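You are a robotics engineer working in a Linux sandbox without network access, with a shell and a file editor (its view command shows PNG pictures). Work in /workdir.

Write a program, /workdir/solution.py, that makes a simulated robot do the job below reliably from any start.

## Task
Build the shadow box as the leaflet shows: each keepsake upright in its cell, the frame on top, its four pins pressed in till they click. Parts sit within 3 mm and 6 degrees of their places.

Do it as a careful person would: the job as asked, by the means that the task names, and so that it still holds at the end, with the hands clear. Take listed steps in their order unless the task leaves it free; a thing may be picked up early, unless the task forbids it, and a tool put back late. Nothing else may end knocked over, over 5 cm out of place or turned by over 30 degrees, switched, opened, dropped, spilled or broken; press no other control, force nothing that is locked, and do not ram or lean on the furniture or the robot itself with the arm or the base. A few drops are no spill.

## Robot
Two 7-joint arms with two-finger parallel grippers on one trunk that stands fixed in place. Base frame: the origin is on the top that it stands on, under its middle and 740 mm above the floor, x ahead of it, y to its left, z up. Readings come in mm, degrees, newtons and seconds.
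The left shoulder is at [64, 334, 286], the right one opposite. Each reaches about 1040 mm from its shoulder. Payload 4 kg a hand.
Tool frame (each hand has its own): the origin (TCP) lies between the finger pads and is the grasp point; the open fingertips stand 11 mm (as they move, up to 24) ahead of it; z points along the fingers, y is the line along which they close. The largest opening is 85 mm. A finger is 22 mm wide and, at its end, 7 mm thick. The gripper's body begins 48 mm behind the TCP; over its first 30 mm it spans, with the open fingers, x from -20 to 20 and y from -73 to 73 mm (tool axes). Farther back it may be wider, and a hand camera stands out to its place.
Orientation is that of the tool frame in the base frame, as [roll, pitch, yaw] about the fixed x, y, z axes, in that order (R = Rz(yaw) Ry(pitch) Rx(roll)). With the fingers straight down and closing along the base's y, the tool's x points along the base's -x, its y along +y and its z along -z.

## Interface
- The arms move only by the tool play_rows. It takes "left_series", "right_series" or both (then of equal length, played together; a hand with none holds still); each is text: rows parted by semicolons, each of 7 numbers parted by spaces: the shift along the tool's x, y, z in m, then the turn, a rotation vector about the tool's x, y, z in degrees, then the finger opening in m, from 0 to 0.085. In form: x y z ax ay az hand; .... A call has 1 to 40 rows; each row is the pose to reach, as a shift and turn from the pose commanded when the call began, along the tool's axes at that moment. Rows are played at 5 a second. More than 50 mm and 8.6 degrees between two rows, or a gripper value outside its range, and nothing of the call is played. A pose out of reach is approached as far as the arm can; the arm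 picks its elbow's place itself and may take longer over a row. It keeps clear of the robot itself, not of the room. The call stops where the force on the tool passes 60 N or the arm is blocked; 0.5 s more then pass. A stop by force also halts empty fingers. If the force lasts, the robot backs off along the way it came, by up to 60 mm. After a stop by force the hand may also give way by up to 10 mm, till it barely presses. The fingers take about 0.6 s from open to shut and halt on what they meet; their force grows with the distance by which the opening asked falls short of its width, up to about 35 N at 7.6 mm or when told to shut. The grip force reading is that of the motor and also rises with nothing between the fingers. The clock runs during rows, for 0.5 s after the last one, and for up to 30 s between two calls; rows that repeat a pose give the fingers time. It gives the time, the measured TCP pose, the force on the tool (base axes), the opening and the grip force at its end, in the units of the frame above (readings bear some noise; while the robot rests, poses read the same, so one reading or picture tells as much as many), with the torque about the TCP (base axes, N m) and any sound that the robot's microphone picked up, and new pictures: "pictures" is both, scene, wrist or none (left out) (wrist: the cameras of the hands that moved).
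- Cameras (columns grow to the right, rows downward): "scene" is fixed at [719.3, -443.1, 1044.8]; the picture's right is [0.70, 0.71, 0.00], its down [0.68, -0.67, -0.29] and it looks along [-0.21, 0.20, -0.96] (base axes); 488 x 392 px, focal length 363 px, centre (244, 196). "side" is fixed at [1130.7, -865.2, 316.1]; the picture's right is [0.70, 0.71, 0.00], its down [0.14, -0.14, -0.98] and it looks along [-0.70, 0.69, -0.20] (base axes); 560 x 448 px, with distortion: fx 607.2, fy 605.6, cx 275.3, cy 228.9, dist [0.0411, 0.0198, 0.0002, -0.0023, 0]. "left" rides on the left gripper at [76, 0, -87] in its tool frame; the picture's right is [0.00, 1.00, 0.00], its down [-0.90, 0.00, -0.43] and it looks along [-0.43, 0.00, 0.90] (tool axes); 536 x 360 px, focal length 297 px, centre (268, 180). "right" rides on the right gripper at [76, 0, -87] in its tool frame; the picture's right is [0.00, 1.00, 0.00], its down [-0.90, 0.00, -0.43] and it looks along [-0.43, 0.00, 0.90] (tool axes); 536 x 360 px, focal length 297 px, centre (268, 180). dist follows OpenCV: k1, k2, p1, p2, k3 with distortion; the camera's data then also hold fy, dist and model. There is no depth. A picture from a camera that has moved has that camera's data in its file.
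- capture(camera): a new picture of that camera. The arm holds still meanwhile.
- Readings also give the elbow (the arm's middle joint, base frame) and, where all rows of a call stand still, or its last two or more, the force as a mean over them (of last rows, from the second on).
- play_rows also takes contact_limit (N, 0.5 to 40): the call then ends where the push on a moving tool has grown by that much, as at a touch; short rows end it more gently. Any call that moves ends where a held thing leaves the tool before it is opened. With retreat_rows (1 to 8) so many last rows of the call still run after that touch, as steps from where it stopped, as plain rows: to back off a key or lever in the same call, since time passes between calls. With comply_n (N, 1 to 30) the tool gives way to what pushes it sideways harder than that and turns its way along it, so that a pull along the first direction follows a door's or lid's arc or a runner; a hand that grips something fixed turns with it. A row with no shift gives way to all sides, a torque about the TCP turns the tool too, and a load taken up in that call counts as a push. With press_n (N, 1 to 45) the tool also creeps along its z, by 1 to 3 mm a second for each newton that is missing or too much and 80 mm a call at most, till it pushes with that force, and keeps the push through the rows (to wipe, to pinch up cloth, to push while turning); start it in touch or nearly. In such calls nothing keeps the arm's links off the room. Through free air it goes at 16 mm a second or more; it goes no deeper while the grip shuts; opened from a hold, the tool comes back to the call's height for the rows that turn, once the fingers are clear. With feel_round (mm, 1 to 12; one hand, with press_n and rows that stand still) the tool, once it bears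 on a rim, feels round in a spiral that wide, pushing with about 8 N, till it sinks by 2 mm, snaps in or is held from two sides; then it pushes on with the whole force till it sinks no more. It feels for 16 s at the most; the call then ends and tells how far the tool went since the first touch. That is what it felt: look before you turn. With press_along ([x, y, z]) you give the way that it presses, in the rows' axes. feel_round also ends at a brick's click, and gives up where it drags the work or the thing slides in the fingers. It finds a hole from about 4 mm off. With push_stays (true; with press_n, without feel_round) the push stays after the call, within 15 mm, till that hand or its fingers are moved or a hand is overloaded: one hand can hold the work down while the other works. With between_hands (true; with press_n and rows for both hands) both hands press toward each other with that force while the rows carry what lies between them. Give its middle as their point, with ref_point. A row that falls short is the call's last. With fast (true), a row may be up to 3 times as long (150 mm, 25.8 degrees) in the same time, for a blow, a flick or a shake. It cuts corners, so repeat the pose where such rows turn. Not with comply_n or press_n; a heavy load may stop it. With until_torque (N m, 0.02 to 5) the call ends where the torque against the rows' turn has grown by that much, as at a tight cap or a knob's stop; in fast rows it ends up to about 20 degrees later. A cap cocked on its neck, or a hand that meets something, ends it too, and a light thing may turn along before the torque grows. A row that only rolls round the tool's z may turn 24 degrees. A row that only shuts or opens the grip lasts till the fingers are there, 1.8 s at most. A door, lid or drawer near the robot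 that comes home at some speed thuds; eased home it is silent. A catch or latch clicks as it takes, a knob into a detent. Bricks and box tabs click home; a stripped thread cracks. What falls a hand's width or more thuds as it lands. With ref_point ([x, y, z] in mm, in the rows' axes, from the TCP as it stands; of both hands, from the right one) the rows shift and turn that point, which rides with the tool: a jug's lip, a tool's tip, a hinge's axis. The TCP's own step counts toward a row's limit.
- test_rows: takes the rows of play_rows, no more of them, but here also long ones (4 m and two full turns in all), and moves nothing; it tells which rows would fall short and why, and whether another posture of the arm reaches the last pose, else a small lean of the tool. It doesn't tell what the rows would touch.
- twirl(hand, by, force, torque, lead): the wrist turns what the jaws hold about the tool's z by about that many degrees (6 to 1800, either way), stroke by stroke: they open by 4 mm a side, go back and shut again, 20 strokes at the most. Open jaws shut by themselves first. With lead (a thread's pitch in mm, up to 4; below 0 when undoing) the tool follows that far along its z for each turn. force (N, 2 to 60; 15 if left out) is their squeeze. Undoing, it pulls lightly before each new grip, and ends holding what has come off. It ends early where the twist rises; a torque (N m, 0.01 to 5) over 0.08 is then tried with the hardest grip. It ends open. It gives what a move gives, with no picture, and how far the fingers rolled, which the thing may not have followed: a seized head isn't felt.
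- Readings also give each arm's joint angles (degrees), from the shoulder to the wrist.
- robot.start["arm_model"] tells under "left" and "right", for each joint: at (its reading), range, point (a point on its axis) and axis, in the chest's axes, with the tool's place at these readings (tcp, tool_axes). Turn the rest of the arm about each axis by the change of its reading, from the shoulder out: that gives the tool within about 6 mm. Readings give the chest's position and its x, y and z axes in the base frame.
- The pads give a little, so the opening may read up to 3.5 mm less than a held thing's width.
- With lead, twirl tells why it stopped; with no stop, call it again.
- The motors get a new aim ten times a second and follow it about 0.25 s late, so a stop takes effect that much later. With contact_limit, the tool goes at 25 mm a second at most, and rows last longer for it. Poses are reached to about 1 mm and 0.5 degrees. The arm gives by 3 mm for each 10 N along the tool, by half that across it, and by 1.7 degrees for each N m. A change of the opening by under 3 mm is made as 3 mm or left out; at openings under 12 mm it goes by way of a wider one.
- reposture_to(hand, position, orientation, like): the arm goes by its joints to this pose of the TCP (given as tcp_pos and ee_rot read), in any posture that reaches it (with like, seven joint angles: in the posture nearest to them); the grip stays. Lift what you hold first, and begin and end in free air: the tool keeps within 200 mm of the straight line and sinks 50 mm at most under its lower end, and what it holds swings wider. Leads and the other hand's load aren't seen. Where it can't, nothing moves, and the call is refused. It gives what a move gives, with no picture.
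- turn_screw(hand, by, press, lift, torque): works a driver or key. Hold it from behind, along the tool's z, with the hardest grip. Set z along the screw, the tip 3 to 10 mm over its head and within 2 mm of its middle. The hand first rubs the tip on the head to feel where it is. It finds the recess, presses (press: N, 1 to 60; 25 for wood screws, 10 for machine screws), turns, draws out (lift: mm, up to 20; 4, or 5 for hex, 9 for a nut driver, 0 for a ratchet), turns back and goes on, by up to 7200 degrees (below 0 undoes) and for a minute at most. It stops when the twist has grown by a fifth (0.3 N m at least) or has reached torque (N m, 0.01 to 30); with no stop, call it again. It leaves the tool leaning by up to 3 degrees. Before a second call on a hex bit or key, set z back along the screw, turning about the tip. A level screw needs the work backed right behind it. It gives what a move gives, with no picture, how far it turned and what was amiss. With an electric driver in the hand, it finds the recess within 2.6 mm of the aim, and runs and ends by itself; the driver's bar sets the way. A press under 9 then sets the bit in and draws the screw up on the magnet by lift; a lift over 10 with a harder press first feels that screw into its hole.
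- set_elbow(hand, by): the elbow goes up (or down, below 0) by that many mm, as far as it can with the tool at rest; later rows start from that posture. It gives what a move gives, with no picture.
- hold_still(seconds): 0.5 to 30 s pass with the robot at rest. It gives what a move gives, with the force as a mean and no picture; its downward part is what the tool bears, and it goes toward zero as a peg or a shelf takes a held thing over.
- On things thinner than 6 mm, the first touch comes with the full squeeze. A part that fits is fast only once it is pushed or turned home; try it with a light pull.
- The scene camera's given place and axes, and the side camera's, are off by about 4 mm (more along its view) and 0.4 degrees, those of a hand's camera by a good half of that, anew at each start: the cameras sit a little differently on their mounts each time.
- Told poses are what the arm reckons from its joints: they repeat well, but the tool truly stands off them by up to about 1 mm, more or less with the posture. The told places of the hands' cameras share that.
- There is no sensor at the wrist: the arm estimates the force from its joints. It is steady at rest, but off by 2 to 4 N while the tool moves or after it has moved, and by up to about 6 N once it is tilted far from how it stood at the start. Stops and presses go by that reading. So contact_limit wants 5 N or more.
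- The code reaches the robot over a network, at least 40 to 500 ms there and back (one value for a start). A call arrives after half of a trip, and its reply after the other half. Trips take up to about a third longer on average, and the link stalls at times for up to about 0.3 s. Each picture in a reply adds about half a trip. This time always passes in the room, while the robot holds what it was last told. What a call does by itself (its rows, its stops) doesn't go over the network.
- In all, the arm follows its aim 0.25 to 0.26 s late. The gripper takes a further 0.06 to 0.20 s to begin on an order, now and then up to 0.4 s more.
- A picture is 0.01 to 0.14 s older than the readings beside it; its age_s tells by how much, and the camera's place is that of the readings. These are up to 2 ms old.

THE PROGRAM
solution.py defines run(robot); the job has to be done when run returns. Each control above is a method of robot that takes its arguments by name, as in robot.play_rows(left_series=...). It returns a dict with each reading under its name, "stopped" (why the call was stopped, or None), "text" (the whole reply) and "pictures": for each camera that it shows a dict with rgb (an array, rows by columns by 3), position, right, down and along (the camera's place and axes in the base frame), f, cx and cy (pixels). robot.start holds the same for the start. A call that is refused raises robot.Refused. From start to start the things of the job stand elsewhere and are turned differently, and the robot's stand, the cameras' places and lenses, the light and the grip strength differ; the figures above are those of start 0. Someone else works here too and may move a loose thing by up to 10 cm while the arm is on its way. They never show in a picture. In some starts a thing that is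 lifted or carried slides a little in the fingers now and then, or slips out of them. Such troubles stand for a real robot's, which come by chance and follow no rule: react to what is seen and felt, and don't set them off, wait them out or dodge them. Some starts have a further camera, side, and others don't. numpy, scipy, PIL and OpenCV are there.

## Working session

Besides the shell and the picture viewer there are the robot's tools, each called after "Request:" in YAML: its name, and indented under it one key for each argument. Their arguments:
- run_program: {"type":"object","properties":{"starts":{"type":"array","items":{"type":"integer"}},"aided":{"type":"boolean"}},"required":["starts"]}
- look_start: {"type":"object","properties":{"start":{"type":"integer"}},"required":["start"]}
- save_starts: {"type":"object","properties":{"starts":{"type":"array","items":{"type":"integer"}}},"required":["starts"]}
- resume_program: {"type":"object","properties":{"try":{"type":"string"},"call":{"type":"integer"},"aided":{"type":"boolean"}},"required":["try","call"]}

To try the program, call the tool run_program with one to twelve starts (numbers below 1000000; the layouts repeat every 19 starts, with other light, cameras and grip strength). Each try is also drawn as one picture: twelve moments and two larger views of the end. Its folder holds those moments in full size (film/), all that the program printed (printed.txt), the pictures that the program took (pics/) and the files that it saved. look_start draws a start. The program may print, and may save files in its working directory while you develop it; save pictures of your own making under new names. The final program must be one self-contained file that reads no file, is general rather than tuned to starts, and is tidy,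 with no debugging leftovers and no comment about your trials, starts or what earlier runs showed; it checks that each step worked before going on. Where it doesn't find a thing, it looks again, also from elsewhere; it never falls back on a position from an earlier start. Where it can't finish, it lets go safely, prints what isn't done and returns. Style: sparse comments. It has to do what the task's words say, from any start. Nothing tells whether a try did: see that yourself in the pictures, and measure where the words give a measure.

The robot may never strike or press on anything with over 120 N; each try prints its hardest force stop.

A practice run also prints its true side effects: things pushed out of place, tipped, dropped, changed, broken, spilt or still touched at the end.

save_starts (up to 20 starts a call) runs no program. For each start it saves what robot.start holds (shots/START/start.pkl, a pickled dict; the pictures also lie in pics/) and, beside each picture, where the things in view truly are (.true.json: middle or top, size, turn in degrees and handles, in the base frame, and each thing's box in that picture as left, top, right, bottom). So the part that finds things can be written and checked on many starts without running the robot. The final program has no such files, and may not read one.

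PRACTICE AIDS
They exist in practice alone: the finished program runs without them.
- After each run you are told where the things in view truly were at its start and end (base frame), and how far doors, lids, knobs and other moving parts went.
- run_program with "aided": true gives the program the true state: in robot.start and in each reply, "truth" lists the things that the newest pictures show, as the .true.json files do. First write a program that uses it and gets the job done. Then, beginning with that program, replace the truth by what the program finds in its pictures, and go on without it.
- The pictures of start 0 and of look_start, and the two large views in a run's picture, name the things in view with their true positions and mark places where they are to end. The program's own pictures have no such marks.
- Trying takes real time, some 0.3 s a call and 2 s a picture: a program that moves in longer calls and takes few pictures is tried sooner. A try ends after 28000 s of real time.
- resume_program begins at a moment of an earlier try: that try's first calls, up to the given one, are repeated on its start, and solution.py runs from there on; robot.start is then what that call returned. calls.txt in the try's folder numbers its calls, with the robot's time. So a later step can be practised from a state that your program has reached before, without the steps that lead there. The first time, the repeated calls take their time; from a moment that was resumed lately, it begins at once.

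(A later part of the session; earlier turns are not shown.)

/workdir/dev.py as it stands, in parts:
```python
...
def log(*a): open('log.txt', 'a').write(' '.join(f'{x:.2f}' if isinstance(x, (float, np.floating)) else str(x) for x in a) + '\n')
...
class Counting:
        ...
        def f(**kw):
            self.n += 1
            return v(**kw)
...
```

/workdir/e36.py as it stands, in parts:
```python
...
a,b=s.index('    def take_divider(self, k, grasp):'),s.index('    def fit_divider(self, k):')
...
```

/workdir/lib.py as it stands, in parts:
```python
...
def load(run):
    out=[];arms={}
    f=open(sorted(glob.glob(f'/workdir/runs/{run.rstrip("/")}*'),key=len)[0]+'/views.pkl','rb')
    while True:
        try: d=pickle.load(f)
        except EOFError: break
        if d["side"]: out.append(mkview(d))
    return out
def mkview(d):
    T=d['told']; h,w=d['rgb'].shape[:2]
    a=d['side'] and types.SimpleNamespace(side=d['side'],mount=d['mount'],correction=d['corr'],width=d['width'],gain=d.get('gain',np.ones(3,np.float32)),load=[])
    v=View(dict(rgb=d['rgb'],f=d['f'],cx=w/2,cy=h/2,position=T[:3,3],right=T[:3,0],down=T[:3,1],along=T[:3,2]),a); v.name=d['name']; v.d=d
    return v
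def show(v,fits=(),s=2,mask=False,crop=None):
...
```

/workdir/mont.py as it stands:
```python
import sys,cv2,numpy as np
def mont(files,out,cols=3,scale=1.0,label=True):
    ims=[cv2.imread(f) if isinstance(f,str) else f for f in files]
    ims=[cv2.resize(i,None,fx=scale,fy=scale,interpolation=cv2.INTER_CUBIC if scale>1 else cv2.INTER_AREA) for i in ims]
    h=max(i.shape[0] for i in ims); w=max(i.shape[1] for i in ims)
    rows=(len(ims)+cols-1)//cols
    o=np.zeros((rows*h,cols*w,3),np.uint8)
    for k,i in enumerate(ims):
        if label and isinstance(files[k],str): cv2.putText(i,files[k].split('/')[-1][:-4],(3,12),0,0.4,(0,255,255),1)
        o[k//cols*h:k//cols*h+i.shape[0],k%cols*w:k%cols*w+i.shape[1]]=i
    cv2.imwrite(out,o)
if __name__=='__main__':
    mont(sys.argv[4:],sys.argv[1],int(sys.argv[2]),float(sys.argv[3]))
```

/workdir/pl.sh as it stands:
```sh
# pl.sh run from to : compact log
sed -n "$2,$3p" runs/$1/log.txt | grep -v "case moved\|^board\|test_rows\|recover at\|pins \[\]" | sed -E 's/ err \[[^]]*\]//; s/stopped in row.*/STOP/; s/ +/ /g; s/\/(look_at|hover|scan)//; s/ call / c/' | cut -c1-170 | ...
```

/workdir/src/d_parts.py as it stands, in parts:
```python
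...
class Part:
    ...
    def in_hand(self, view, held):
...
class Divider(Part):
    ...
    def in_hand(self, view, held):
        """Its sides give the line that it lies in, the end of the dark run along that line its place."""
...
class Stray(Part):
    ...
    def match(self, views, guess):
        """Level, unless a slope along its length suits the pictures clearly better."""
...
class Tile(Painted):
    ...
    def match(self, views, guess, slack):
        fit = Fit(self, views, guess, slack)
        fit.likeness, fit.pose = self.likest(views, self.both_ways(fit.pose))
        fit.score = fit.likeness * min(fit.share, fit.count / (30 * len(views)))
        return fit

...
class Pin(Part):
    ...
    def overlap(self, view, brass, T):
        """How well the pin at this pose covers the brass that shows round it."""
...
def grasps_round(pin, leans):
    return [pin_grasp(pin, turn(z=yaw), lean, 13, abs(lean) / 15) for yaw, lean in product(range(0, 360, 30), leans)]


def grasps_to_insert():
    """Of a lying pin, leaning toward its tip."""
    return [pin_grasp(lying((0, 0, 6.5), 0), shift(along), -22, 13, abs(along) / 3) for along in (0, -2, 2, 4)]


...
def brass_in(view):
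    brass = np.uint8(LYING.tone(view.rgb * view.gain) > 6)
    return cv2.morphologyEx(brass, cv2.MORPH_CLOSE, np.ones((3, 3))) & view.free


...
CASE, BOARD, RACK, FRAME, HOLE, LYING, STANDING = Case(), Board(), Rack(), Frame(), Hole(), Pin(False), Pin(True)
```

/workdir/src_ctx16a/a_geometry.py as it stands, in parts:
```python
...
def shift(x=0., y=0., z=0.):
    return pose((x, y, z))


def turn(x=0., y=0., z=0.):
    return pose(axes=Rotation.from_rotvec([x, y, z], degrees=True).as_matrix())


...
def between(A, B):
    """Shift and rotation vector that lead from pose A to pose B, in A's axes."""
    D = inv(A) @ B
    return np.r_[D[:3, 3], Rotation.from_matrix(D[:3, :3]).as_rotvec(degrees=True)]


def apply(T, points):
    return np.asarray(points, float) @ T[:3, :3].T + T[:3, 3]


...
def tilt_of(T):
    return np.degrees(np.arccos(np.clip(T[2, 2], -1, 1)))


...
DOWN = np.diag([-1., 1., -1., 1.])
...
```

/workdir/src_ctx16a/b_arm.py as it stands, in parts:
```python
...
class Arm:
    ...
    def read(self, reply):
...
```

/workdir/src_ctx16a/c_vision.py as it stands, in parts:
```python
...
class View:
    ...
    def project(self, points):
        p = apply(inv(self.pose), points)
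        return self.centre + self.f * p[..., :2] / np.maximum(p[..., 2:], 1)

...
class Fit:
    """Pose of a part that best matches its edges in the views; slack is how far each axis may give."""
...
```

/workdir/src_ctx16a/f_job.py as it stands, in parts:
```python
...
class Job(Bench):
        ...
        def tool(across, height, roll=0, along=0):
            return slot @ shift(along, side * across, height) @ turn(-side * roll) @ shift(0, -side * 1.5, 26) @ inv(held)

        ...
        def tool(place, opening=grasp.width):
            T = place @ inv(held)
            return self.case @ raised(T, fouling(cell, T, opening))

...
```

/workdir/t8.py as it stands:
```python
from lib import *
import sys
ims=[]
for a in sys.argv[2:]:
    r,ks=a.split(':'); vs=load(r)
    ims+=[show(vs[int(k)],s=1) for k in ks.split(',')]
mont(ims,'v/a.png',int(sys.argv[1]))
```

View /workdir/v/a.png

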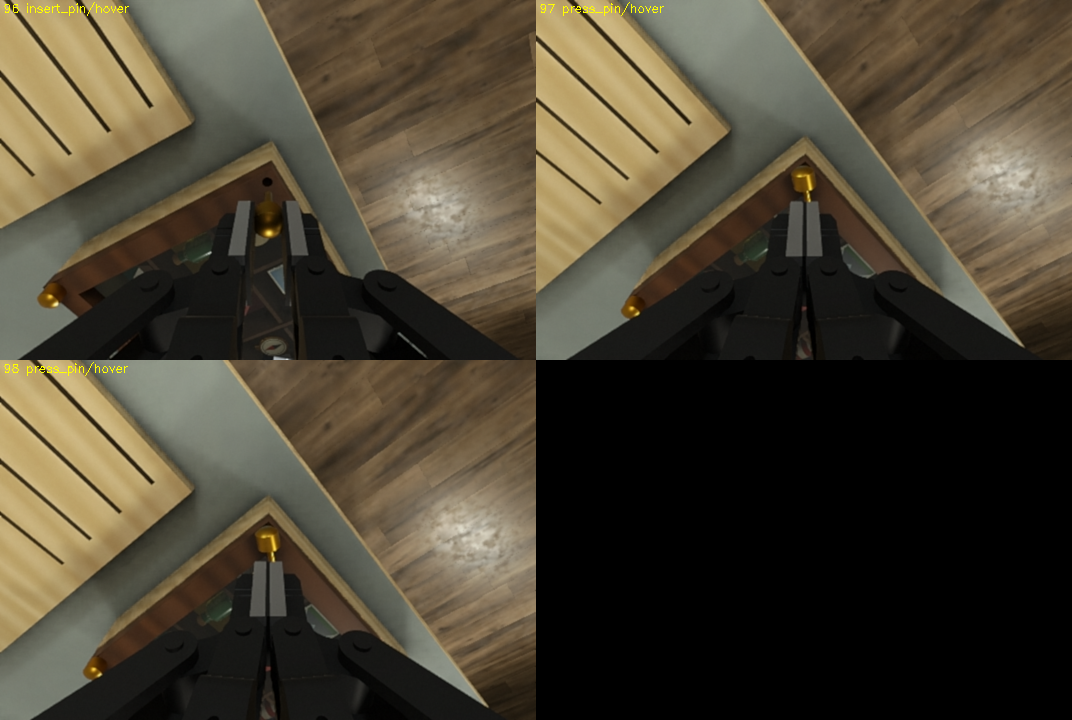

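```bash
cd /workdir && for d in runs/085_* runs/090_* runs/093_*; do echo -n "${d:5} $(grep -c 'heard: snap' $d/trace.txt)/$(ls $d | grep -c 'cp_[0-3].pkl') "; done; echo; cat > t46.py <<'EOF'
import glob,re,sys
for d in sorted(sum((glob.glob(f'runs/{r}_*') for r in sys.argv[1:]),[])):
    L=open(d+'/log.txt').read().split('\n')
    for i,l in enumerate(L):
        if 'insert_pin/hover' in l and 'in hand' in L[i+1]:
            v=[float(x) for x in re.findall(r'-?\d+\.?\d*',L[i+1])]
            out=[];j=i+2
            while j<len(L) and 'press_pin' not in L[j] and 'insert_pin' not in L[j] and not L[j].startswith('SETB'):
                m=re.match(r'\s+(peck|in|stirred) (-?[\d.]+) at.* F \[(.*?)\]',L[j])
                if m: out.append(f"{m[1][0]}{m[2]}"+(f"/{float(m[3].split()[2]):.0f}" if m[1]!='peck' else ''))
                j+=1
            k=j
            while k<len(L) and not L[k].startswith(('STEP','SETB')): k+=1
            res=L[k][8:40] if k<len(L) and L[k].startswith('SETB') else ''
            if abs(v[4])>5 or len(out)>3 or res or v[6]<.75: print(d[5:8],d.split('start')[1],l.split()[0],'dx %.1f dz %.1f pitch %.0f share %.2f n %.0f'%(v[0],v[2],v[4],v[6],v[7]),' '.join(out),res)
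            else: print('ok',out[-1] if out else '',file=sys.stderr,end=' ')
EOF
python3 t46.py 085 090 093 131 2>v/ok.txt; tr ' ' '\n' < v/ok.txt | grep -v ok | sort | uniq -c | sort -k2 | awk '{printf "%s×%s ",$2,$1}'
```

```text
085_start84 4/4 085_start85 4/4 085_start86 4/4 085_start87 4/4 085_start88 4/4 085_start89 4/4 085_start90 4/4 085_start91 4/4 085_start92 4/4 085_start93 0/0 085_start94 4/4 085_start95 4/4 090_start103 3/3 090_start104 4/4 090_start106 4/4 090_start107 4/4 090_start108 4/4 090_start109 4/4 090_start110 4/4 090_start111 0/0 090_start112 4/4 090_start113 4/4 090_start114 4/4 090_start115 4/4 093_start116 0/0 093_start117 4/4 093_start118 3/3 093_start119 4/4 093_start120 4/4 093_start121 4/4 093_start122 4/4 093_start123 0/0 093_start124 4/4 093_start125 3/4 093_start126 4/4 093_start127 4/4 
085 84 #84 dx -0.7 dz 0.1 pitch -1 share 0.64 n 24 p5.3 i10.6/3 
085 85 #74 dx -0.4 dz 0.2 pitch -6 share 0.65 n 35 p0.4 p1.0 p0.2 p6.7 i10.1/11 
085 85 #80 dx -0.6 dz 0.0 pitch 3 share 0.91 n 35 p0.1 p0.3 p5.9 i8.2/6 
085 86 #101 dx -0.4 dz -0.4 pitch -1 share 0.69 n 32 p5.5 i11.2/4 
085 88 #96 dx 0.2 dz -0.3 pitch -2 share 0.70 n 32 p5.0 i11.1/5 
085 89 #99 dx 0.4 dz -0.2 pitch 2 share 0.61 n 24 p4.5 p2.2 p0.4 p5.5 i5.7/-0 
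085 89 #100 dx 0.9 dz 0.1 pitch -8 share 0.94 n 42 p4.9 i11.1/7 
085 90 #86 dx -0.0 dz -0.1 pitch -4 share 0.68 n 34 p5.7 i11.1/4 
085 90 #90 dx -2.8 dz 0.5 pitch 20 share 0.60 n 39  
085 90 #92 dx 2.5 dz 0.1 pitch -20 share 0.98 n 51 p4.7 i11.1/4 
085 91 #70 dx 0.0 dz -0.2 pitch -6 share 0.68 n 31 p-0.4 p0.9 p5.6 i8.0/8 
085 91 #87 dx -0.2 dz -0.2 pitch 6 share 0.96 n 35 p5.1 i7.4/11 
085 92 #96 dx -0.7 dz 0.2 pitch -1 share 0.69 n 29 p5.4 i11.6/4 
085 94 #89 dx -0.6 dz -0.0 pitch 1 share 0.62 n 31 p4.8 i11.3/5 
085 94 #96 dx -1.4 dz 1.0 pitch 4 share 0.72 n 37 p5.9 i10.9/5 
085 95 #84 dx -0.1 dz 0.2 pitch 2 share 0.65 n 34 p6.2 i10.9/4 
090 104 #86 dx 0.3 dz -0.2 pitch 0 share 0.73 n 27 p6.0 i12.4/3 
090 104 #92 dx 0.4 dz -0.3 pitch 4 share 0.67 n 27 p5.3 i11.8/3 
090 106 #95 dx 0.4 dz -0.2 pitch 1 share 0.64 n 29 p5.6 i11.8/7 
090 107 #84 dx -0.8 dz 0.0 pitch 5 share 0.92 n 36 p5.6 i10.1/5 
090 107 #90 dx 0.4 dz -0.5 pitch 5 share 0.87 n 31 p4.6 i10.8/7 
090 108 #90 dx -0.3 dz -0.1 pitch 1 share 0.67 n 33 p5.4 i11.0/6 
090 109 #81 dx -0.6 dz -0.6 pitch -5 share 0.74 n 33 p-0.8 p0.8 p5.9 i12.7/-1 
090 110 #80 dx -0.6 dz 1.3 pitch 3 share 0.62 n 32 p-3.1 p5.8 i11.0/4 
090 110 #93 dx 2.3 dz -0.5 pitch -16 share 0.64 n 38 p-0.0 p0.7 p1.0 p0.6 p0.7 p0.6 p0.7 p0.9 
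090 110 #94 dx -1.6 dz 0.5 pitch 16 share 0.79 n 36 p4.8 i11.3/6 
090 112 #103 dx 4.7 dz -2.8 pitch -11 share 0.57 n 26 p3.5 p0.4 p0.5 p0.8 p0.6 p0.8 p0.7 p0.6 
090 112 #104 dx -5.1 dz 2.3 pitch 11 share 0.81 n 39 p6.2 i12.9/2 
090 112 #111 dx -0.4 dz -0.0 pitch 2 share 0.71 n 30 p1.7 p6.5 i13.3/0 
090 113 #94 dx -0.8 dz 0.0 pitch 2 share 0.81 n 30 p0.1 p0.4 p1.0 p0.8 p0.9 p6.0 i11.1/5 
090 114 #73 dx -0.1 dz -0.3 pitch 1 share 0.61 n 32 p6.0 i11.3/4 
090 114 #94 dx -0.2 dz -0.1 pitch 2 share 0.66 n 33 p5.8 i11.3/2 
090 115 #93 dx 1.9 dz -0.3 pitch -20 share 0.72 n 32 p1.2 p1.2 p0.4 p0.4 p0.4 p0.4 p0.5 p0.5 
090 115 #94 dx -1.5 dz 0.8 pitch 20 share 0.92 n 35 p-0.2 p6.0 i12.7/0 
093 117 #73 dx -0.3 dz -0.2 pitch 1 share 0.94 n 33 p-0.5 p0.3 p0.6 p0.5 p0.9 p5.9 i11.2/2 
093 118 #81 dx -0.1 dz -0.4 pitch -0 share 0.72 n 38 p5.1 i10.6/5 
093 118 #87 dx -1.1 dz 0.2 pitch 1 share 0.63 n 32 p5.6 i11.2/4 
093 118 #99 dx -1.2 dz 0.2 pitch 0 share 0.91 n 47 p5.7 i8.6/10 a pin it is not in its hole 
093 119 #79 dx 0.2 dz -0.2 pitch 2 share 0.74 n 35 p5.2 i11.6/8 
093 120 #75 dx -3.3 dz 0.7 pitch 23 share 0.60 n 34 p-3.2 p-2.9 p-2.0 p-3.7 p-4.2 p-4.3 p-3.8 p-4.6 a pin the right hand did not get
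093 120 #79 dx -2.9 dz 0.3 pitch 20 share 0.57 n 36 p-0.1 p1.0 p0.2 p0.6 p0.6 p0.8 p1.2 p1.2 
093 120 #80 dx 4.0 dz 3.7 pitch -11 share 0.66 n 41 p-3.3 p4.8 i9.6/2 
093 120 #93 dx 0.1 dz -0.2 pitch 1 share 0.93 n 37 p6.4 i12.9/-2 a pin it is not in its hole 
093 120 #100 dx 2.4 dz -0.2 pitch -20 share 0.55 n 35 p0.9 p0.7 p0.8 p1.1 p1.2 p0.9 p1.0 p1.4 
093 120 #101 dx -2.1 dz 1.0 pitch 26 share 0.65 n 30 p5.3 i10.6/5 
093 120 #114 dx -0.7 dz 0.1 pitch 5 share 0.87 n 36 p5.7 i10.9/5 
093 122 #75 dx -1.1 dz 0.5 pitch 1 share 0.74 n 25 p-0.8 p6.2 i12.6/4 
093 122 #81 dx -0.2 dz -0.1 pitch 0 share 0.75 n 9 p0.3 p0.6 p0.5 p6.4 i12.4/1 
093 124 #87 dx 0.8 dz 0.0 pitch -2 share 0.74 n 33 p6.2 i10.9/3 
093 126 #101 dx -0.5 dz 0.0 pitch -1 share 0.70 n 35 p5.9 i11.5/4 
093 127 #111 dx 1.4 dz -0.4 pitch -18 share 0.78 n 33 p0.6 p0.4 p1.0 p0.8 p0.7 p0.9 p1.0 p6.1 i10.4/10 a pin it cannot be brought to a 
131 128 #88 dx -0.3 dz -0.3 pitch 0 share 0.64 n 32 p5.1 i7.1/9 s7.1/6 s7.1/5 s7.1/5 
131 128 #96 dx -1.3 dz -0.5 pitch 1 share 0.65 n 33 p6.3 i10.8/4 
131 129 #101 dx -4.9 dz -2.2 pitch 12 share 0.66 n 29 p6.5 i13.0/3 a pin it is not in its hole 
131 129 #118 dx 0.2 dz -0.5 pitch 4 share 0.71 n 29 p6.1 i12.1/4 
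131 129 #133 dx 0.5 dz -0.4 pitch 2 share 0.65 n 30 p5.4 i10.7/6 
131 130 #88 dx -1.9 dz 0.8 pitch 0 share 1.00 n 52 p4.8 i7.3/8 s7.4/5 s7.5/5 s7.6/6 
131 130 #94 dx -1.0 dz 0.4 pitch 1 share 0.72 n 33 p5.3 i10.1/6 
131 130 #102 dx -2.1 dz 0.7 pitch 5 share 0.82 n 40 p5.5 i10.5/4 
131 131 #80 dx 0.2 dz -0.0 pitch 1 share 0.68 n 29 p5.0 i10.9/4 
131 132 #94 dx -0.8 dz -0.0 pitch 5 share 0.76 n 31 p0.4 p0.4 p5.8 i11.7/4 
131 133 #77 dx -0.5 dz -0.3 pitch -1 share 0.77 n 39 p3.9 p1.6 p5.8 i7.1/8 s7.2/7 s7.2/6 s7.1/5 
131 133 #83 dx 0.5 dz -0.4 pitch 1 share 0.72 n 27 p5.1 i10.8/7 
131 134 #77 dx -0.5 dz -0.1 pitch 2 share 0.60 n 22 p6.2 i12.7/3 
131 134 #83 dx -0.6 dz 0.1 pitch -0 share 0.59 n 24 p5.7 i11.7/3 
131 135 #81 dx -0.6 dz -0.5 pitch 1 share 0.56 n 28 p-1.2 p5.8 i8.3/9 s8.4/8 s8.6/9 s11.1/4 
131 135 #93 dx -2.1 dz 0.6 pitch 6 share 0.78 n 36 p5.2 i10.6/5 
131 135 #103 dx -1.3 dz 1.3 pitch 3 share 0.74 n 33 p6.0 i11.7/4 
131 136 #87 dx 0.2 dz -0.2 pitch 3 share 0.72 n 27 p4.9 i10.5/6 
131 136 #93 dx 0.3 dz -0.3 pitch 4 share 0.63 n 25 p5.2 i11.3/5 
131 137 #96 dx -3.7 dz 0.6 pitch 24 share 0.63 n 35 p1.7 p1.6 p2.6 p3.9 p4.5 p4.8 i13.6/-1 a pin it does not click 
131 138 #109 dx -0.6 dz 0.0 pitch 2 share 0.70 n 32 p6.7 i12.5/7 
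131 139 #71 dx -0.6 dz -0.6 pitch -6 share 0.71 n 34 p0.0 p0.6 p6.0 i10.8/3 
131 139 #75 dx -0.6 dz -0.0 pitch 0 share 1.00 n 42 p5.6 i9.4/5 s9.5/4 s10.1/4 
i10.0/4×1 i10.0/9×1 i10.1/5×1 i10.1/9×1 i10.3/3×1 i10.3/4×1 i10.3/6×1 i10.4/2×1 i10.4/5×1 i10.4/6×2 i10.4/9×1 i10.5/4×1 i10.6/14×1 i10.6/5×1 i10.6/6×1 i10.7/4×1 i10.7/5×1 i10.7/6×1 i10.8/4×2 i10.8/6×2 i10.8/7×1 i10.9/3×1 i10.9/4×1 i10.9/6×3 i10.9/8×1 i10.9/9×1 i11.0/4×2 i11.0/5×1 i11.0/7×2 i11.0/8×3 i11.1/11×1 i11.1/2×1 i11.1/3×2 i11.1/5×1 i11.1/6×1 i11.1/7×1 i11.2/2×1 i11.2/4×2 i11.2/6×1 i11.3/2×1 i11.3/3×1 i11.3/4×1 i11.3/5×1 i11.3/6×1 i11.4/2×2 i11.4/3×2 i11.4/4×2 i11.5/1×1 i11.5/2×1 i11.5/3×1 i11.5/5×1 i11.6/2×1 i11.6/5×1 i11.6/8×1 i11.7/0×1 i11.7/2×1 i11.7/5×1 i11.7/6×1 i11.8/1×1 i11.8/2×1 i11.8/3×1 i11.8/4×1 i11.8/6×1 i11.8/9×1 i11.9/5×1 i12.0/0×1 i12.0/2×1 i12.0/6×1 i12.1/1×2 i12.1/2×1 i12.1/3×2 i12.1/4×1 i12.2/2×1 i12.2/5×1 i12.2/9×1 i12.3/3×1 i12.5/5×1 i12.6/2×2 i12.7/-1×1 i12.7/1×1 i12.9/-1×1 i13.0/2×1 i13.2/-2×1 i6.8/10×1 i6.8/15×1 i7.0/8×1 i7.4/9×1 i7.5/13×1 i7.7/12×1 i8.0/7×1 i8.5/8×1 i8.5/9×1 s10.0/5×1 s11.1/6×1 
```

```bash
cd /workdir && rm -f v/a.png; cat t9.py; python3 t9.py 4 131_start137:96:218,150,318,260 131_start137:97:218,130,318,240 131_start137:95:218,150,318,260; grep -n "insert_pin" runs/131_start137/log.txt;  sed -n 424,433p runs/131_start137/log.txt | cut -c1-200
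```

```text
from lib import *
import sys
ims=[]
for a in sys.argv[2:]:
    r,k,c=a.split(':'); v=load(r)[int(k)]; c=[int(x) for x in c.split(',')]
    ims.append(show(v,s=c[4] if len(c)>4 else 2,crop=c[:4]))
mont(ims,'v/a.png',int(sys.argv[1]))
356:    #86 insert_pin/hover r call 512
405:    #92 insert_pin/hover r call 587
443:    #96 insert_pin/hover r call 635
513:    #104 insert_pin/hover r call 744
  test_rows right hand would fall short: row 11, 12 (row 11: joint 6, 7 at its end (1 is at the shoulder); short by 31.0 mm and 93.0 degrees; another posture of the arm reaches the last pose)
  test_rows right hand would fall short: row 7, 8, 9, 10, 11, 12, 13 (row 7: joint 6, 7 at its end (1 is at the shoulder); short by 4.0 mm and 32.0 degrees; another posture of the arm reaches the last
  test_rows right hand would fall short: row 7, 8, 9, 11, 12, 13, 14 (row 7: joint 6, 7 at its end (1 is at the shoulder); short by 1.0 mm and 16.0 degrees; another posture of the arm reaches the last
  test_rows right hand would fall short: row 10, 11 (row 10: joint 6, 7 at its end (1 is at the shoulder); short by 18.0 mm and 95.0 degrees; another posture of the arm reaches the last pose)
  test_rows right hand would fall short: row 12, 13 (row 12: joint 6, 7 at its end (1 is at the shoulder); short by 30.0 mm and 93.0 degrees; another posture of the arm reaches the last pose)
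  test_rows right hand would fall short: row 10, 11 (row 10: joint 6, 7 at its end (1 is at the shoulder); short by 17.0 mm and 96.0 degrees; another posture of the arm reaches the last pose)
  test_rows right hand would fall short: row 13, 14 (row 13: joint 6, 7 at its end (1 is at the shoulder); short by 12.0 mm and 87.0 degrees; another posture of the arm reaches the last pose)
  test_rows right hand would fall short: row 7, 8, 9, 10, 11, 12, 13 (row 7: joint 6, 7 at its end (1 is at the shoulder); short by 4.0 mm and 32.0 degrees; another posture of the arm reaches the last
  test_rows right hand would fall short: row 11, 12 (row 11: joint 6, 7 at its end (1 is at the shoulder); short by 15.0 mm and 86.0 degrees; another posture of the arm reaches the last pose)
  test_rows right hand would fall short: row 11, 12 (row 11: joint 6, 7 at its end (1 is at the shoulder); short by 27.0 mm and 83.0 degrees; another posture of the arm reaches the last pose)
```

View /workdir/v/a.png

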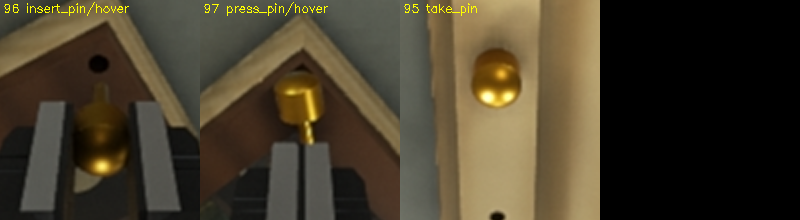

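```bash
cd /workdir && grep -n "heard" runs/093_start125/trace.txt | sed -E 's/ rot .* F / F /' | cut -c1-120; grep -n "pressed\|  cp [0-3] \| in [0-9]" runs/093_start125/log.txt | sed -E 's/ err \[[^]]*\]//' | cut -c1-130 | awk '/pressed/{a=b;b=$0;next}{if(b)print a"\n"b; a="";b=""; print}'; sed -n '/^class Marks/,/^def search/p' src/c_vision.py
```

```text
422:525 1034.5 right at [553.5 -77.5  82.9] F [-4.5 -0.7 16.9] w 0.0 ['heard: snap']
487:620 1218.4 right at [ 396.  -105.8   84.2] F [-1.3 -1.4 11.4] w 0.0 ['heard: snap']
595:764 1498.2 right at [ 426.3 -287.7   83.8] F [-0.1  3.2 11.9] w 0.0 ['heard: snap']
344:   in 10.1 at [568.6 -93.7  71.9] F [-1.9  0.2  5.1] w 12.80  
352:   pressed 3.6 at [555.1 -77.2  87.8] F [-2.6 -0.4 20.5] w 0.00  
353:   pressed -1.3 at [553.5 -77.5  82.9] F [-4.5 -0.7 16.9] w 0.00  ['heard: snap']
354:    cp 3 call 526
407:   in 11.4 at [ 416.9 -113.6   69.1] F [-2.9  1.2  2.4] w 12.80  
413:   pressed 4.0 at [ 395.5 -105.3   88.2] F [-1.6 -1.9 13.1] w 0.00  
414:   pressed 0.0 at [ 396.  -105.8   84.2] F [-1.3 -1.4 11.4] w 0.00  ['heard: snap']
415:    cp 2 call 621
451:   in 12.7 at [ 583.7 -281.6   70. ] F [ 0.5 -1.8 -0.6] w 12.80  
459:   pressed 3.2 at [ 588.7 -260.8   87.7] F [-3.2 -1.7 13.9] w 0.00  
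460:   pressed 0.0 at [ 588.  -260.8   84.5] F [-1.6 -1.1 13.2] w 0.00  
461:    cp 1 call 695
491:   in 12.9 at [ 430.9 -309.4   69.5] F [ 0.3 -1.  -1. ] w 12.80  
498:   pressed 3.3 at [ 427.  -287.6   87.8] F [-3.1  2.  12.6] w 0.00  
499:   pressed -0.7 at [ 426.3 -287.7   83.8] F [-0.1  3.2 11.9] w 0.00  ['heard: snap']
500:    cp 0 call 765
class Marks:
    """Where one picture shows the edges of a part, searched across each edge near pose T."""

    def __init__(self, view, part, T, reach):
        self.view = view
        edges = part.outline(apply(inv(T), view.pose[:3, 3]), reach)
        free = view.free.copy()
        for block in part.blocks:
            view.hide(apply(T, block), free, 2)
        uv = view.project(apply(T, edges[:, :3]))
        along, outward = (view.project(apply(T, edges[:, :3] + 0.1 * edges[:, k:k + 3])) - uv for k in (3, 6))
        along = unit(along)
        across = along[:, ::-1] * [1, -1]
        across *= np.sign((across * outward).sum(1))[:, None]
        ends = uv[:, None] + across[:, None] * np.array([-1, 0, 1])[:, None] * min(reach, 3)
        seen = sample(free, ends, cv2.INTER_NEAREST).all(1)
        self.points, uv, along, self.across = edges[seen, :3], uv[seen], along[seen], across[seen]
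        self.uv, self.strength = uv, np.zeros(len(uv))
        if not len(uv):
            return
        offsets = np.arange(-reach - 2.5, reach + 1.01, 0.25)
        line = uv[:, None] + offsets[:, None] * self.across[:, None]
        profile = sum(sample(view.rgb, line + s * along[:, None], cv2.INTER_CUBIC) for s in (-1, 0, 1)) / 3
        profile *= view.gain
        drop, offsets = part.edge(profile[:, :-12], profile[:, 6:-6], profile[:, 12:]), offsets[9:-3]
        drop *= sample(free, line, cv2.INTER_NEAREST)[:, 9:-3]
        best = (drop * (1 - 0.3 * (offsets / reach) ** 2))[:, 1:-1].argmax(1) + 1
        a, b, c = (drop[np.arange(len(uv)), best + k] for k in (-1, 0, 1))
        found = offsets[best] + 0.25 * np.clip((a - c) / np.minimum(2 * (a - 2 * b + c), -1e-6), -1, 1)
        self.uv = uv + found[:, None] * self.across
        self.strength = np.clip(b / part.contrast - 0.5, 0, 1)

    def errors(self, T):
        """Misfit in pixels, and its slopes for a step of the part and for a step of the camera."""
        M = inv(self.view.pose) @ T
        p = apply(M, self.points)
        error = ((self.view.project(apply(T, self.points)) - self.uv) * self.across).sum(1)
        slope = np.c_[self.across, -(self.across * p[:, :2]).sum(1) / p[:, 2]] * self.view.f / p[:, 2:]
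        own = slope @ M[:3, :3]
        return (error, np.c_[own, np.radians(np.cross(self.points, own))],
                -np.c_[slope, np.radians(np.cross(p, slope))])


PIXEL_NOISE = 0.5


def robust(error, strength, reach):
    return strength / (1 + (error / (0.25 * reach)) ** 2) / PIXEL_NOISE ** 2


class Fit:
    """Pose of a part that best matches its edges in the views; slack is how far each axis may give."""

    def __init__(self, part, views, guess, slack, reaches=(8, 4, 2, 2)):
        T, stiffness = guess, np.diag(1 / np.square(slack))
        for reach in reaches:
            marks = [Marks(view, part, T, reach) for view in views]
            strength = np.concatenate([m.strength for m in marks])
            for _ in range(4):
                error, J = (np.concatenate(x) for x in zip(*(m.errors(T)[:2] for m in marks)))
                weighted = J.T * robust(error, strength, reach)
                H = weighted @ J + stiffness
                T = T @ step(np.linalg.solve(H, stiffness @ between(T, guess) - weighted @ error))
        self.pose, self.marks = T, marks
        self.points = np.concatenate([m.points for m in marks])
        self.matched = strength * (np.abs(error) < 0.8)
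        self.count = self.matched.sum()
        self.share = self.count / max(len(error), 1)
        self.doubt = np.sqrt(np.diag(inv(H)))

    def share_where(self, chosen):
        return self.matched[chosen].sum() / max(chosen.sum(), 3)


def calibrate(arm, part, views, T):
    """Finds how the hand camera really sits, from views of one part that stands level."""
    slack = np.r_[20, 20, 0.5, 0.02, 0.02, 5, 3, 3, 3, 0.4, 0.4, 0.4, [0.3, 0.3, 0.3, 0.04, 0.04, 0.04] * len(views)]
    stiffness, guess = np.diag(1 / slack ** 2), T
    for reach in (8, 4, 2, 2):
        marks = [Marks(view, part, T, reach) for view in views]
        for _ in range(4):
            H, g = stiffness.copy(), np.zeros(len(slack))
            g[:12] = stiffness[:12, :12] @ np.r_[between(T, guess), between(arm.correction, np.eye(4))]
            for k, m in enumerate(marks):
                error, of_part, of_camera = m.errors(T)
                J = np.zeros((len(error), len(slack)))
                J[:, :6], J[:, 6:12], J[:, 12 + 6 * k:18 + 6 * k] = of_part, of_camera, of_camera
                weighted = J.T * robust(error, m.strength, reach)
                H += weighted @ J
                g -= weighted @ error
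            d = np.linalg.solve(H, g)
            T, arm.correction = T @ step(d[:6]), arm.correction @ step(d[6:12])
    return T


def area_grid(box, size):
    x0, x1, y0, y1 = box
    return np.dstack(np.meshgrid(np.arange(x0, x1, size), np.arange(y0, y1, size)))


def search(part, views, box, z, size, yaws, keep=3):
```

```bash
cd /workdir && cat > t47.py <<'EOF'
from lib import *
import re
data=[]
for d in sorted(sum((glob.glob(f'runs/{r}_*') for r in ('085','090','093','131')),[])):
    L=open(d+'/log.txt').read().split('\n'); vs=None; last=''
    for i,l in enumerate(L):
        if not l.startswith('    #'): continue
        if 'insert_pin/hover' in l and 'take_pin' in last and 'in hand' in L[i+1]:
            vs=vs or load(d[5:]); v=vs[int(l.split()[0][1:])]
            delta=[float(x) for x in re.findall(r'-?\d+\.?\d*',L[i+1])]
            tilt=tilt_of(v.tool@DOWN)
            gs=grasps_to_insert() if tilt>45 else grasps_round(shift(z=-1.1),(0,-10,-20,10))[:4]
            def err(g):
                P=v.tool@inv(g.pose); return tilt_of(P)+abs(P[2,3]-81)
            g=min(gs,key=err); held=inv(g.pose)
            held=held@turn(z=-np.degrees(np.arctan2(held[1,0],held[1,1])))
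            data.append((d[5:8]+'_'+d.split('start')[1]+l.split()[0],v.d,held,round(tilt),delta,err(g)))
        last=l
pickle.dump(data,open('pinhand.pkl','wb'))
print(len(data)); print(sorted(round(x[5],1) for x in data)[::10])
import collections; print(collections.Counter(x[3] for x in data))
for x in data:
    if abs(x[4][4])>7 or abs(x[4][0])>1.8: print(x[0],x[3],x[4][:8])
EOF
time python3 t47.py
```

```text
178
[0.2, 0.6, 0.7, 0.9, 1.1, 1.3, 1.7, 1.8, 1.9, 2.0, 2.2, 2.4, 2.7, 3.0, 3.1, 3.3, 3.6, 4.1]
Counter({70: 52, 71: 37, 0: 33, 69: 31, 68: 13, 67: 5, 72: 3, 73: 2, 66: 1, 64: 1})
085_90#90 0 [-2.83, 0.27, 0.5, 1.28, 20.29, -0.14, 0.6, 39.28]
085_94#74 71 [-1.94, -0.15, 0.61, -0.51, 0.87, -0.0, 1.0, 48.0]
085_94#80 68 [-1.82, -0.31, 0.69, -0.01, -1.12, 0.0, 1.0, 48.0]
090_110#93 68 [2.32, 0.01, -0.46, 0.21, -16.05, -0.02, 0.64, 37.71]
090_112#103 70 [4.7, -1.17, -2.75, -2.2, -10.96, -0.28, 0.57, 26.05]
090_115#93 70 [1.91, 0.91, -0.3, 0.24, -20.16, 0.04, 0.72, 32.26]
093_120#75 0 [-3.29, 1.01, 0.71, 0.24, 22.85, 0.03, 0.6, 34.2]
093_120#79 0 [-2.94, 1.11, 0.28, 0.46, 20.21, -0.04, 0.57, 35.65]
093_120#100 70 [2.4, 0.32, -0.24, 0.23, -19.99, 0.04, 0.55, 34.91]
093_124#93 70 [2.38, 0.9, -1.1, 0.77, 0.71, -0.0, 0.9, 35.0]
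093_125#99 71 [-1.81, 0.18, 0.47, 0.26, 3.96, -0.0, 0.76, 37.27]
093_127#111 64 [1.4, -0.15, -0.44, -1.32, -18.42, -0.1, 0.78, 32.67]
131_129#101 0 [-4.94, 0.07, -2.22, 0.33, 12.08, -0.02, 0.66, 28.94]
131_130#88 70 [-1.95, 0.41, 0.77, 0.32, 0.35, -0.0, 1.0, 52.0]
131_130#102 71 [-2.06, 0.06, 0.65, -0.47, 5.42, 0.0, 0.82, 40.26]
131_135#93 70 [-2.11, -0.29, 0.64, -0.36, 5.65, 0.0, 0.78, 36.05]
131_137#96 0 [-3.67, -1.02, 0.56, -0.36, 23.69, 0.07, 0.63, 34.68]
real	0m7.451s
user	0m4.281s
sys	0m3.117s
```

```bash
cd /workdir && cat > t48.py <<'EOF'
from lib import *
data=pickle.load(open('pinhand.pkl','rb'))
ims=[]
for name,d,held,tilt,delta,e in data:
    if abs(delta[4])>7:
        v=mkview(d); T=v.tool@held
        f0=Fit(LYING,[v],T,LYING.give); f1=LYING.in_hand(v,held)
        c=v.project(apply(T,(0,0,-3))).astype(int); crop=(c[0]-28,c[1]-32,c[0]+28,c[1]+32)
        b=brass_in(v)
        print(name,tilt,*['| %s sh %.2f n %.0f ov %.2f'%(between(T,f.pose)[[0,1,2,4]].round(1),f.share,f.count,LYING.overlap(v,b,f.pose)) for f in (f0,f1)])
        v.name=name; ims.append(np.vstack([show(v,[],2,crop=crop),show(v,[f0],2,mask=True,crop=crop),show(v,[f1],2,crop=crop)]))
mont(ims,'v/a.png',10)
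EOF
rm -f v/a.png; python3 t48.py
```

```text
085_90#90 0 | [-0.7 -0.6 -0.5 -3.9] sh 0.59 n 30 ov 0.89 | [-3.2  0.2  0.2 20. ] sh 0.61 n 39 ov 0.72
090_110#93 68 | [ 0.1  0.1 -0.2  4. ] sh 0.65 n 30 ov 0.90 | [  1.9  -0.1  -0.3 -15.6] sh 0.63 n 37 ov 0.73
090_112#103 70 | [-0.8 -0.9 -0.   2.2] sh 0.89 n 36 ov 0.93 | [-0.8 -0.9 -0.   2.2] sh 0.89 n 36 ov 0.93
090_115#93 70 | [-0.9  1.3  0.   1.4] sh 0.86 n 32 ov 0.88 | [-0.9  1.3  0.   1.4] sh 0.86 n 32 ov 0.88
093_120#75 0 | [-1.4  0.8 -0.8 -4.2] sh 0.77 n 36 ov 0.82 | [-1.4  0.8 -0.8 -4.2] sh 0.77 n 36 ov 0.82
093_120#79 0 | [-0.3  0.1 -0.5 -1.6] sh 0.51 n 25 ov 0.79 | [-2.8  0.6  0.4 20.8] sh 0.56 n 36 ov 0.65
093_120#100 70 | [0.1 0.4 0.  0.8] sh 0.58 n 26 ov 0.92 | [  1.9   0.5   0.2 -20.9] sh 0.54 n 34 ov 0.75
093_127#111 64 | [-0.3 -0.1 -0.   0.6] sh 0.73 n 28 ov 0.92 | [  0.5  -0.7  -0.4 -13.8] sh 0.80 n 33 ov 0.84
131_129#101 0 | [0. 0. 0. 0.] sh 0.00 n 0 ov 0.00 | [-4.9  0.2 -2.2 12.3] sh 0.59 n 26 ov 0.00
131_137#96 0 | [-1.6 -0.4 -1.  -8. ] sh 0.54 n 20 ov 0.95 | [-4.  -1.2 -1.3 23.6] sh 0.61 n 34 ov 0.73
```

View /workdir/v/a.png

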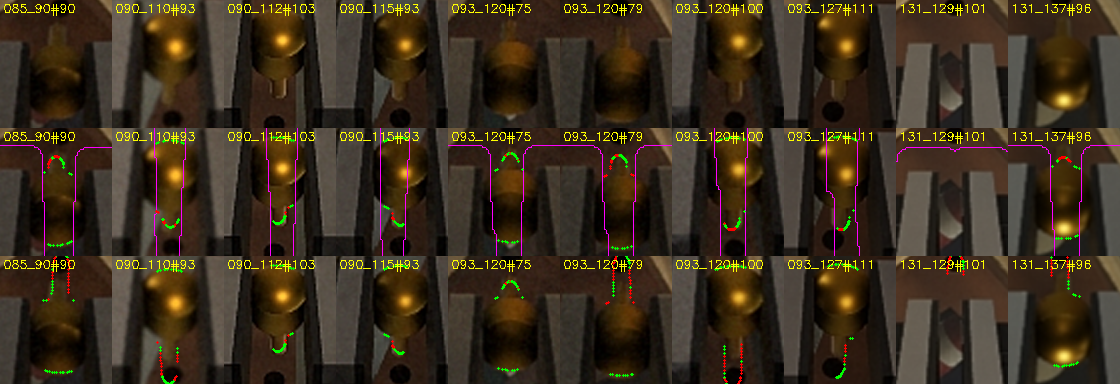

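```bash
cd /workdir && ./pl.sh 131_start129 392 475; rm -f v/a.png; python3 t8.py 3 131_start129:99,100,101,102
```

```text
pins [('standing', 323.0, -53.0, 31.0, 33, 0.81), ('lying', 224.0, -77.0, 14.0, 142, 0.74), ('lying', 136.0, -71.0, 15.0, -108, 0.57), ('lying', 426.0, 70.0, 7.0, 178, 0.
 plan right 0.00 0.00 13
 #99 look_at_pin r c530 close [('standing', 323.4, -53.0, 31.3, -4, 0.93)]
 plan right 0.00 0.00 13
 elbow right [ 13. 33.6 -48.9 114.1 35.5 47.7 83.1]
 #100 take_pin r c536 two views [-0.05 0.06 -0.18 0.02 -0.04 0. ] 0.86
 gripped at [323.1 -53.4 57.2] F [ 1.3 -1. 1.4] w 12.90 
 #101 insert_pin r c543 in hand [-4.94 0.07 -2.22 0.33 12.08 -0.02] 0.66 28.94 4.80
 hole [-0. 0.] 0.00 0.00
 peck 6.5 at [ 420.7 -118.4 89.1] F [ 2.5 -0.7 3.7] w 4.80 
 in 13.0 at [ 420.9 -118.6 82.6] F [ 2.3 -0.6 2.8] w 4.80 
 #102 press_pin r c552 pressed 4.2 at [ 422.2 -119.8 88.1] F [ 2. -1.2 0.6] w 0.00 
 pressed 4.3 at [ 422.2 -119.8 88.2] F [ 2. -1.3 0.6] w 0.00 
 pressed 0.6 at [ 422. -119.9 84.5] F [ 3. -1.4 1.8] w 0.00 
 pressed -2.3 at [ 422.4 -119.6 81.6] F [ 2.2 -1.3 1.4] w 0.00 
 pressed -4.5 at [ 423.1 -120.1 79.4] F [ 2.3 -1.2 1.2] w 0.00 
 pressed -8.0 at [ 421.9 -119.4 75.9] F [ 2.8 -1.2 1.2] w 0.00 
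SETBACK a pin it is not in its hole 
STEP a pin 1123.30
 #103 pin_views r c566pins [('standing', 323.0, -53.0, 31.0, 24, 0.83), ('lying', 224.0, -77.0, 14.0, 144, 0.74), ('lying', 136.0, -71.0, 15.0, -107, 0.58)]
 plan right 0.00 0.00 13
 #104 look_at_pin r c569 close [('standing', 323.4, -53.0, 31.3, -18, 0.94)]
 plan right 0.00 0.00 13
 #105 take_pin r c573 two views [ 0.16 -0.05 -0.17 -0.02 -0.04 -0. ] 0.87
 gripped at [323.5 -53.4 57.2] F [ 2.4 -0.9 2. ] w 12.90 
 elbow right [ 0.4 37.1 -49.4 108.9 36.3 50.6 16. ]
 #106 insert_pin r c582 in hand [ 0.74 -0.59 0.43 -1.25 2.53 0. ] 0.77 41.36 12.90
 hole [-0.4 -0.39] 1.00 16.00
 peck -1.4 at [ 420.1 -118.4 93.9] F [ 3.1 -1.4 0. ] w 12.90 STOP
 peck 5.3 at [ 418.8 -117.7 89.3] F [ 3.8 -1.4 1. ] w 12.90 
 in 10.8 at [ 418.9 -117.7 83.8] F [ 2.3 -2.4 6.8] w 12.90 
 #107 press_pin r c594 pressed 6.8 at [ 422.7 -119.3 90.7] F [ 2.1 -1.5 7.7] w 0.00 
 pressed 5.6 at [ 422.7 -120.5 89.5] F [ 2.8 -2.1 5.8] w 0.00 
 pressed 5.6 at [ 422.6 -119.7 89.5] F [ 2.1 -3.3 9.9] w 0.00 
 pressed 4.6 at [ 422.8 -119.8 88.5] F [ 1.8 -3.4 14.2] w 0.00 
 pressed 3.8 at [ 423. -120. 87.7] F [ 1.4 -3. 19.1] w 0.00 
 pressed 3.4 at [ 422.8 -119.8 87.3] F [ 1.7 -3.8 24.1] w 0.00 
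 pressed -1.1 at [ 422.6 -120.3 82.8] F [ 3.4 -4. 20.9] w 0.00 ['heard: snap']
 cp 3 c603
STEP a pin 1210.40
 plan right 9.46 5.00 13.00
 elbow right [ 17.5 40.3 -36.7 120.4 26.6 35.5 108.3]
 #108 look_at_pin r c607 close [('lying', 223.9, -77.1, 14.5, 149, 0.87)]
 plan left 10.48 5.45 18.69
 #109 take_pin l c615 two views [ 0.3 -0.34 -0.54 1.57 -5.15 0. ] 0.93
 gripped at [230.3 -85.2 32.6] F [-0.6 0.9 1.2] w 12.90 
 laid at [ 308.9 -141.5 33.7] F [-1.3 1.2 3.3] w 12.90 
 plan right 0.83 0.00 13
 #110 look_at_pin r c630 close [('lying', 305.5, -134.8, 14.6, 126, 0.92)]
 plan right 1.86 0.00 13
 #111 take_pin r c642 two views [-0.46 0.13 0.03 -0.33 0.11 0. ] 0.89
 gripped at [ 314.1 -147.3 34.5] F [ 2.2 -1.9 4.4] w 12.90 
 elbow right [-31.8 45.1 -48.2 113.3 -9. 36.9 -2.8]
 elbow right [-30.9 61.5 -37. 91.5 -37.1 51.6 102.5]
 #112 insert_pin r c652 in hand [ 0.53 -0.89 -0.47 -0.55 1.08 -0. ] 1.00 42.00 12.90
 hole [ 0.24 -0.52] 1.00 12.00
 peck 5.7 at [ 608.5 -141.6 76.7] F [ 0.6 -4.5 1.7] w 12.90 
```

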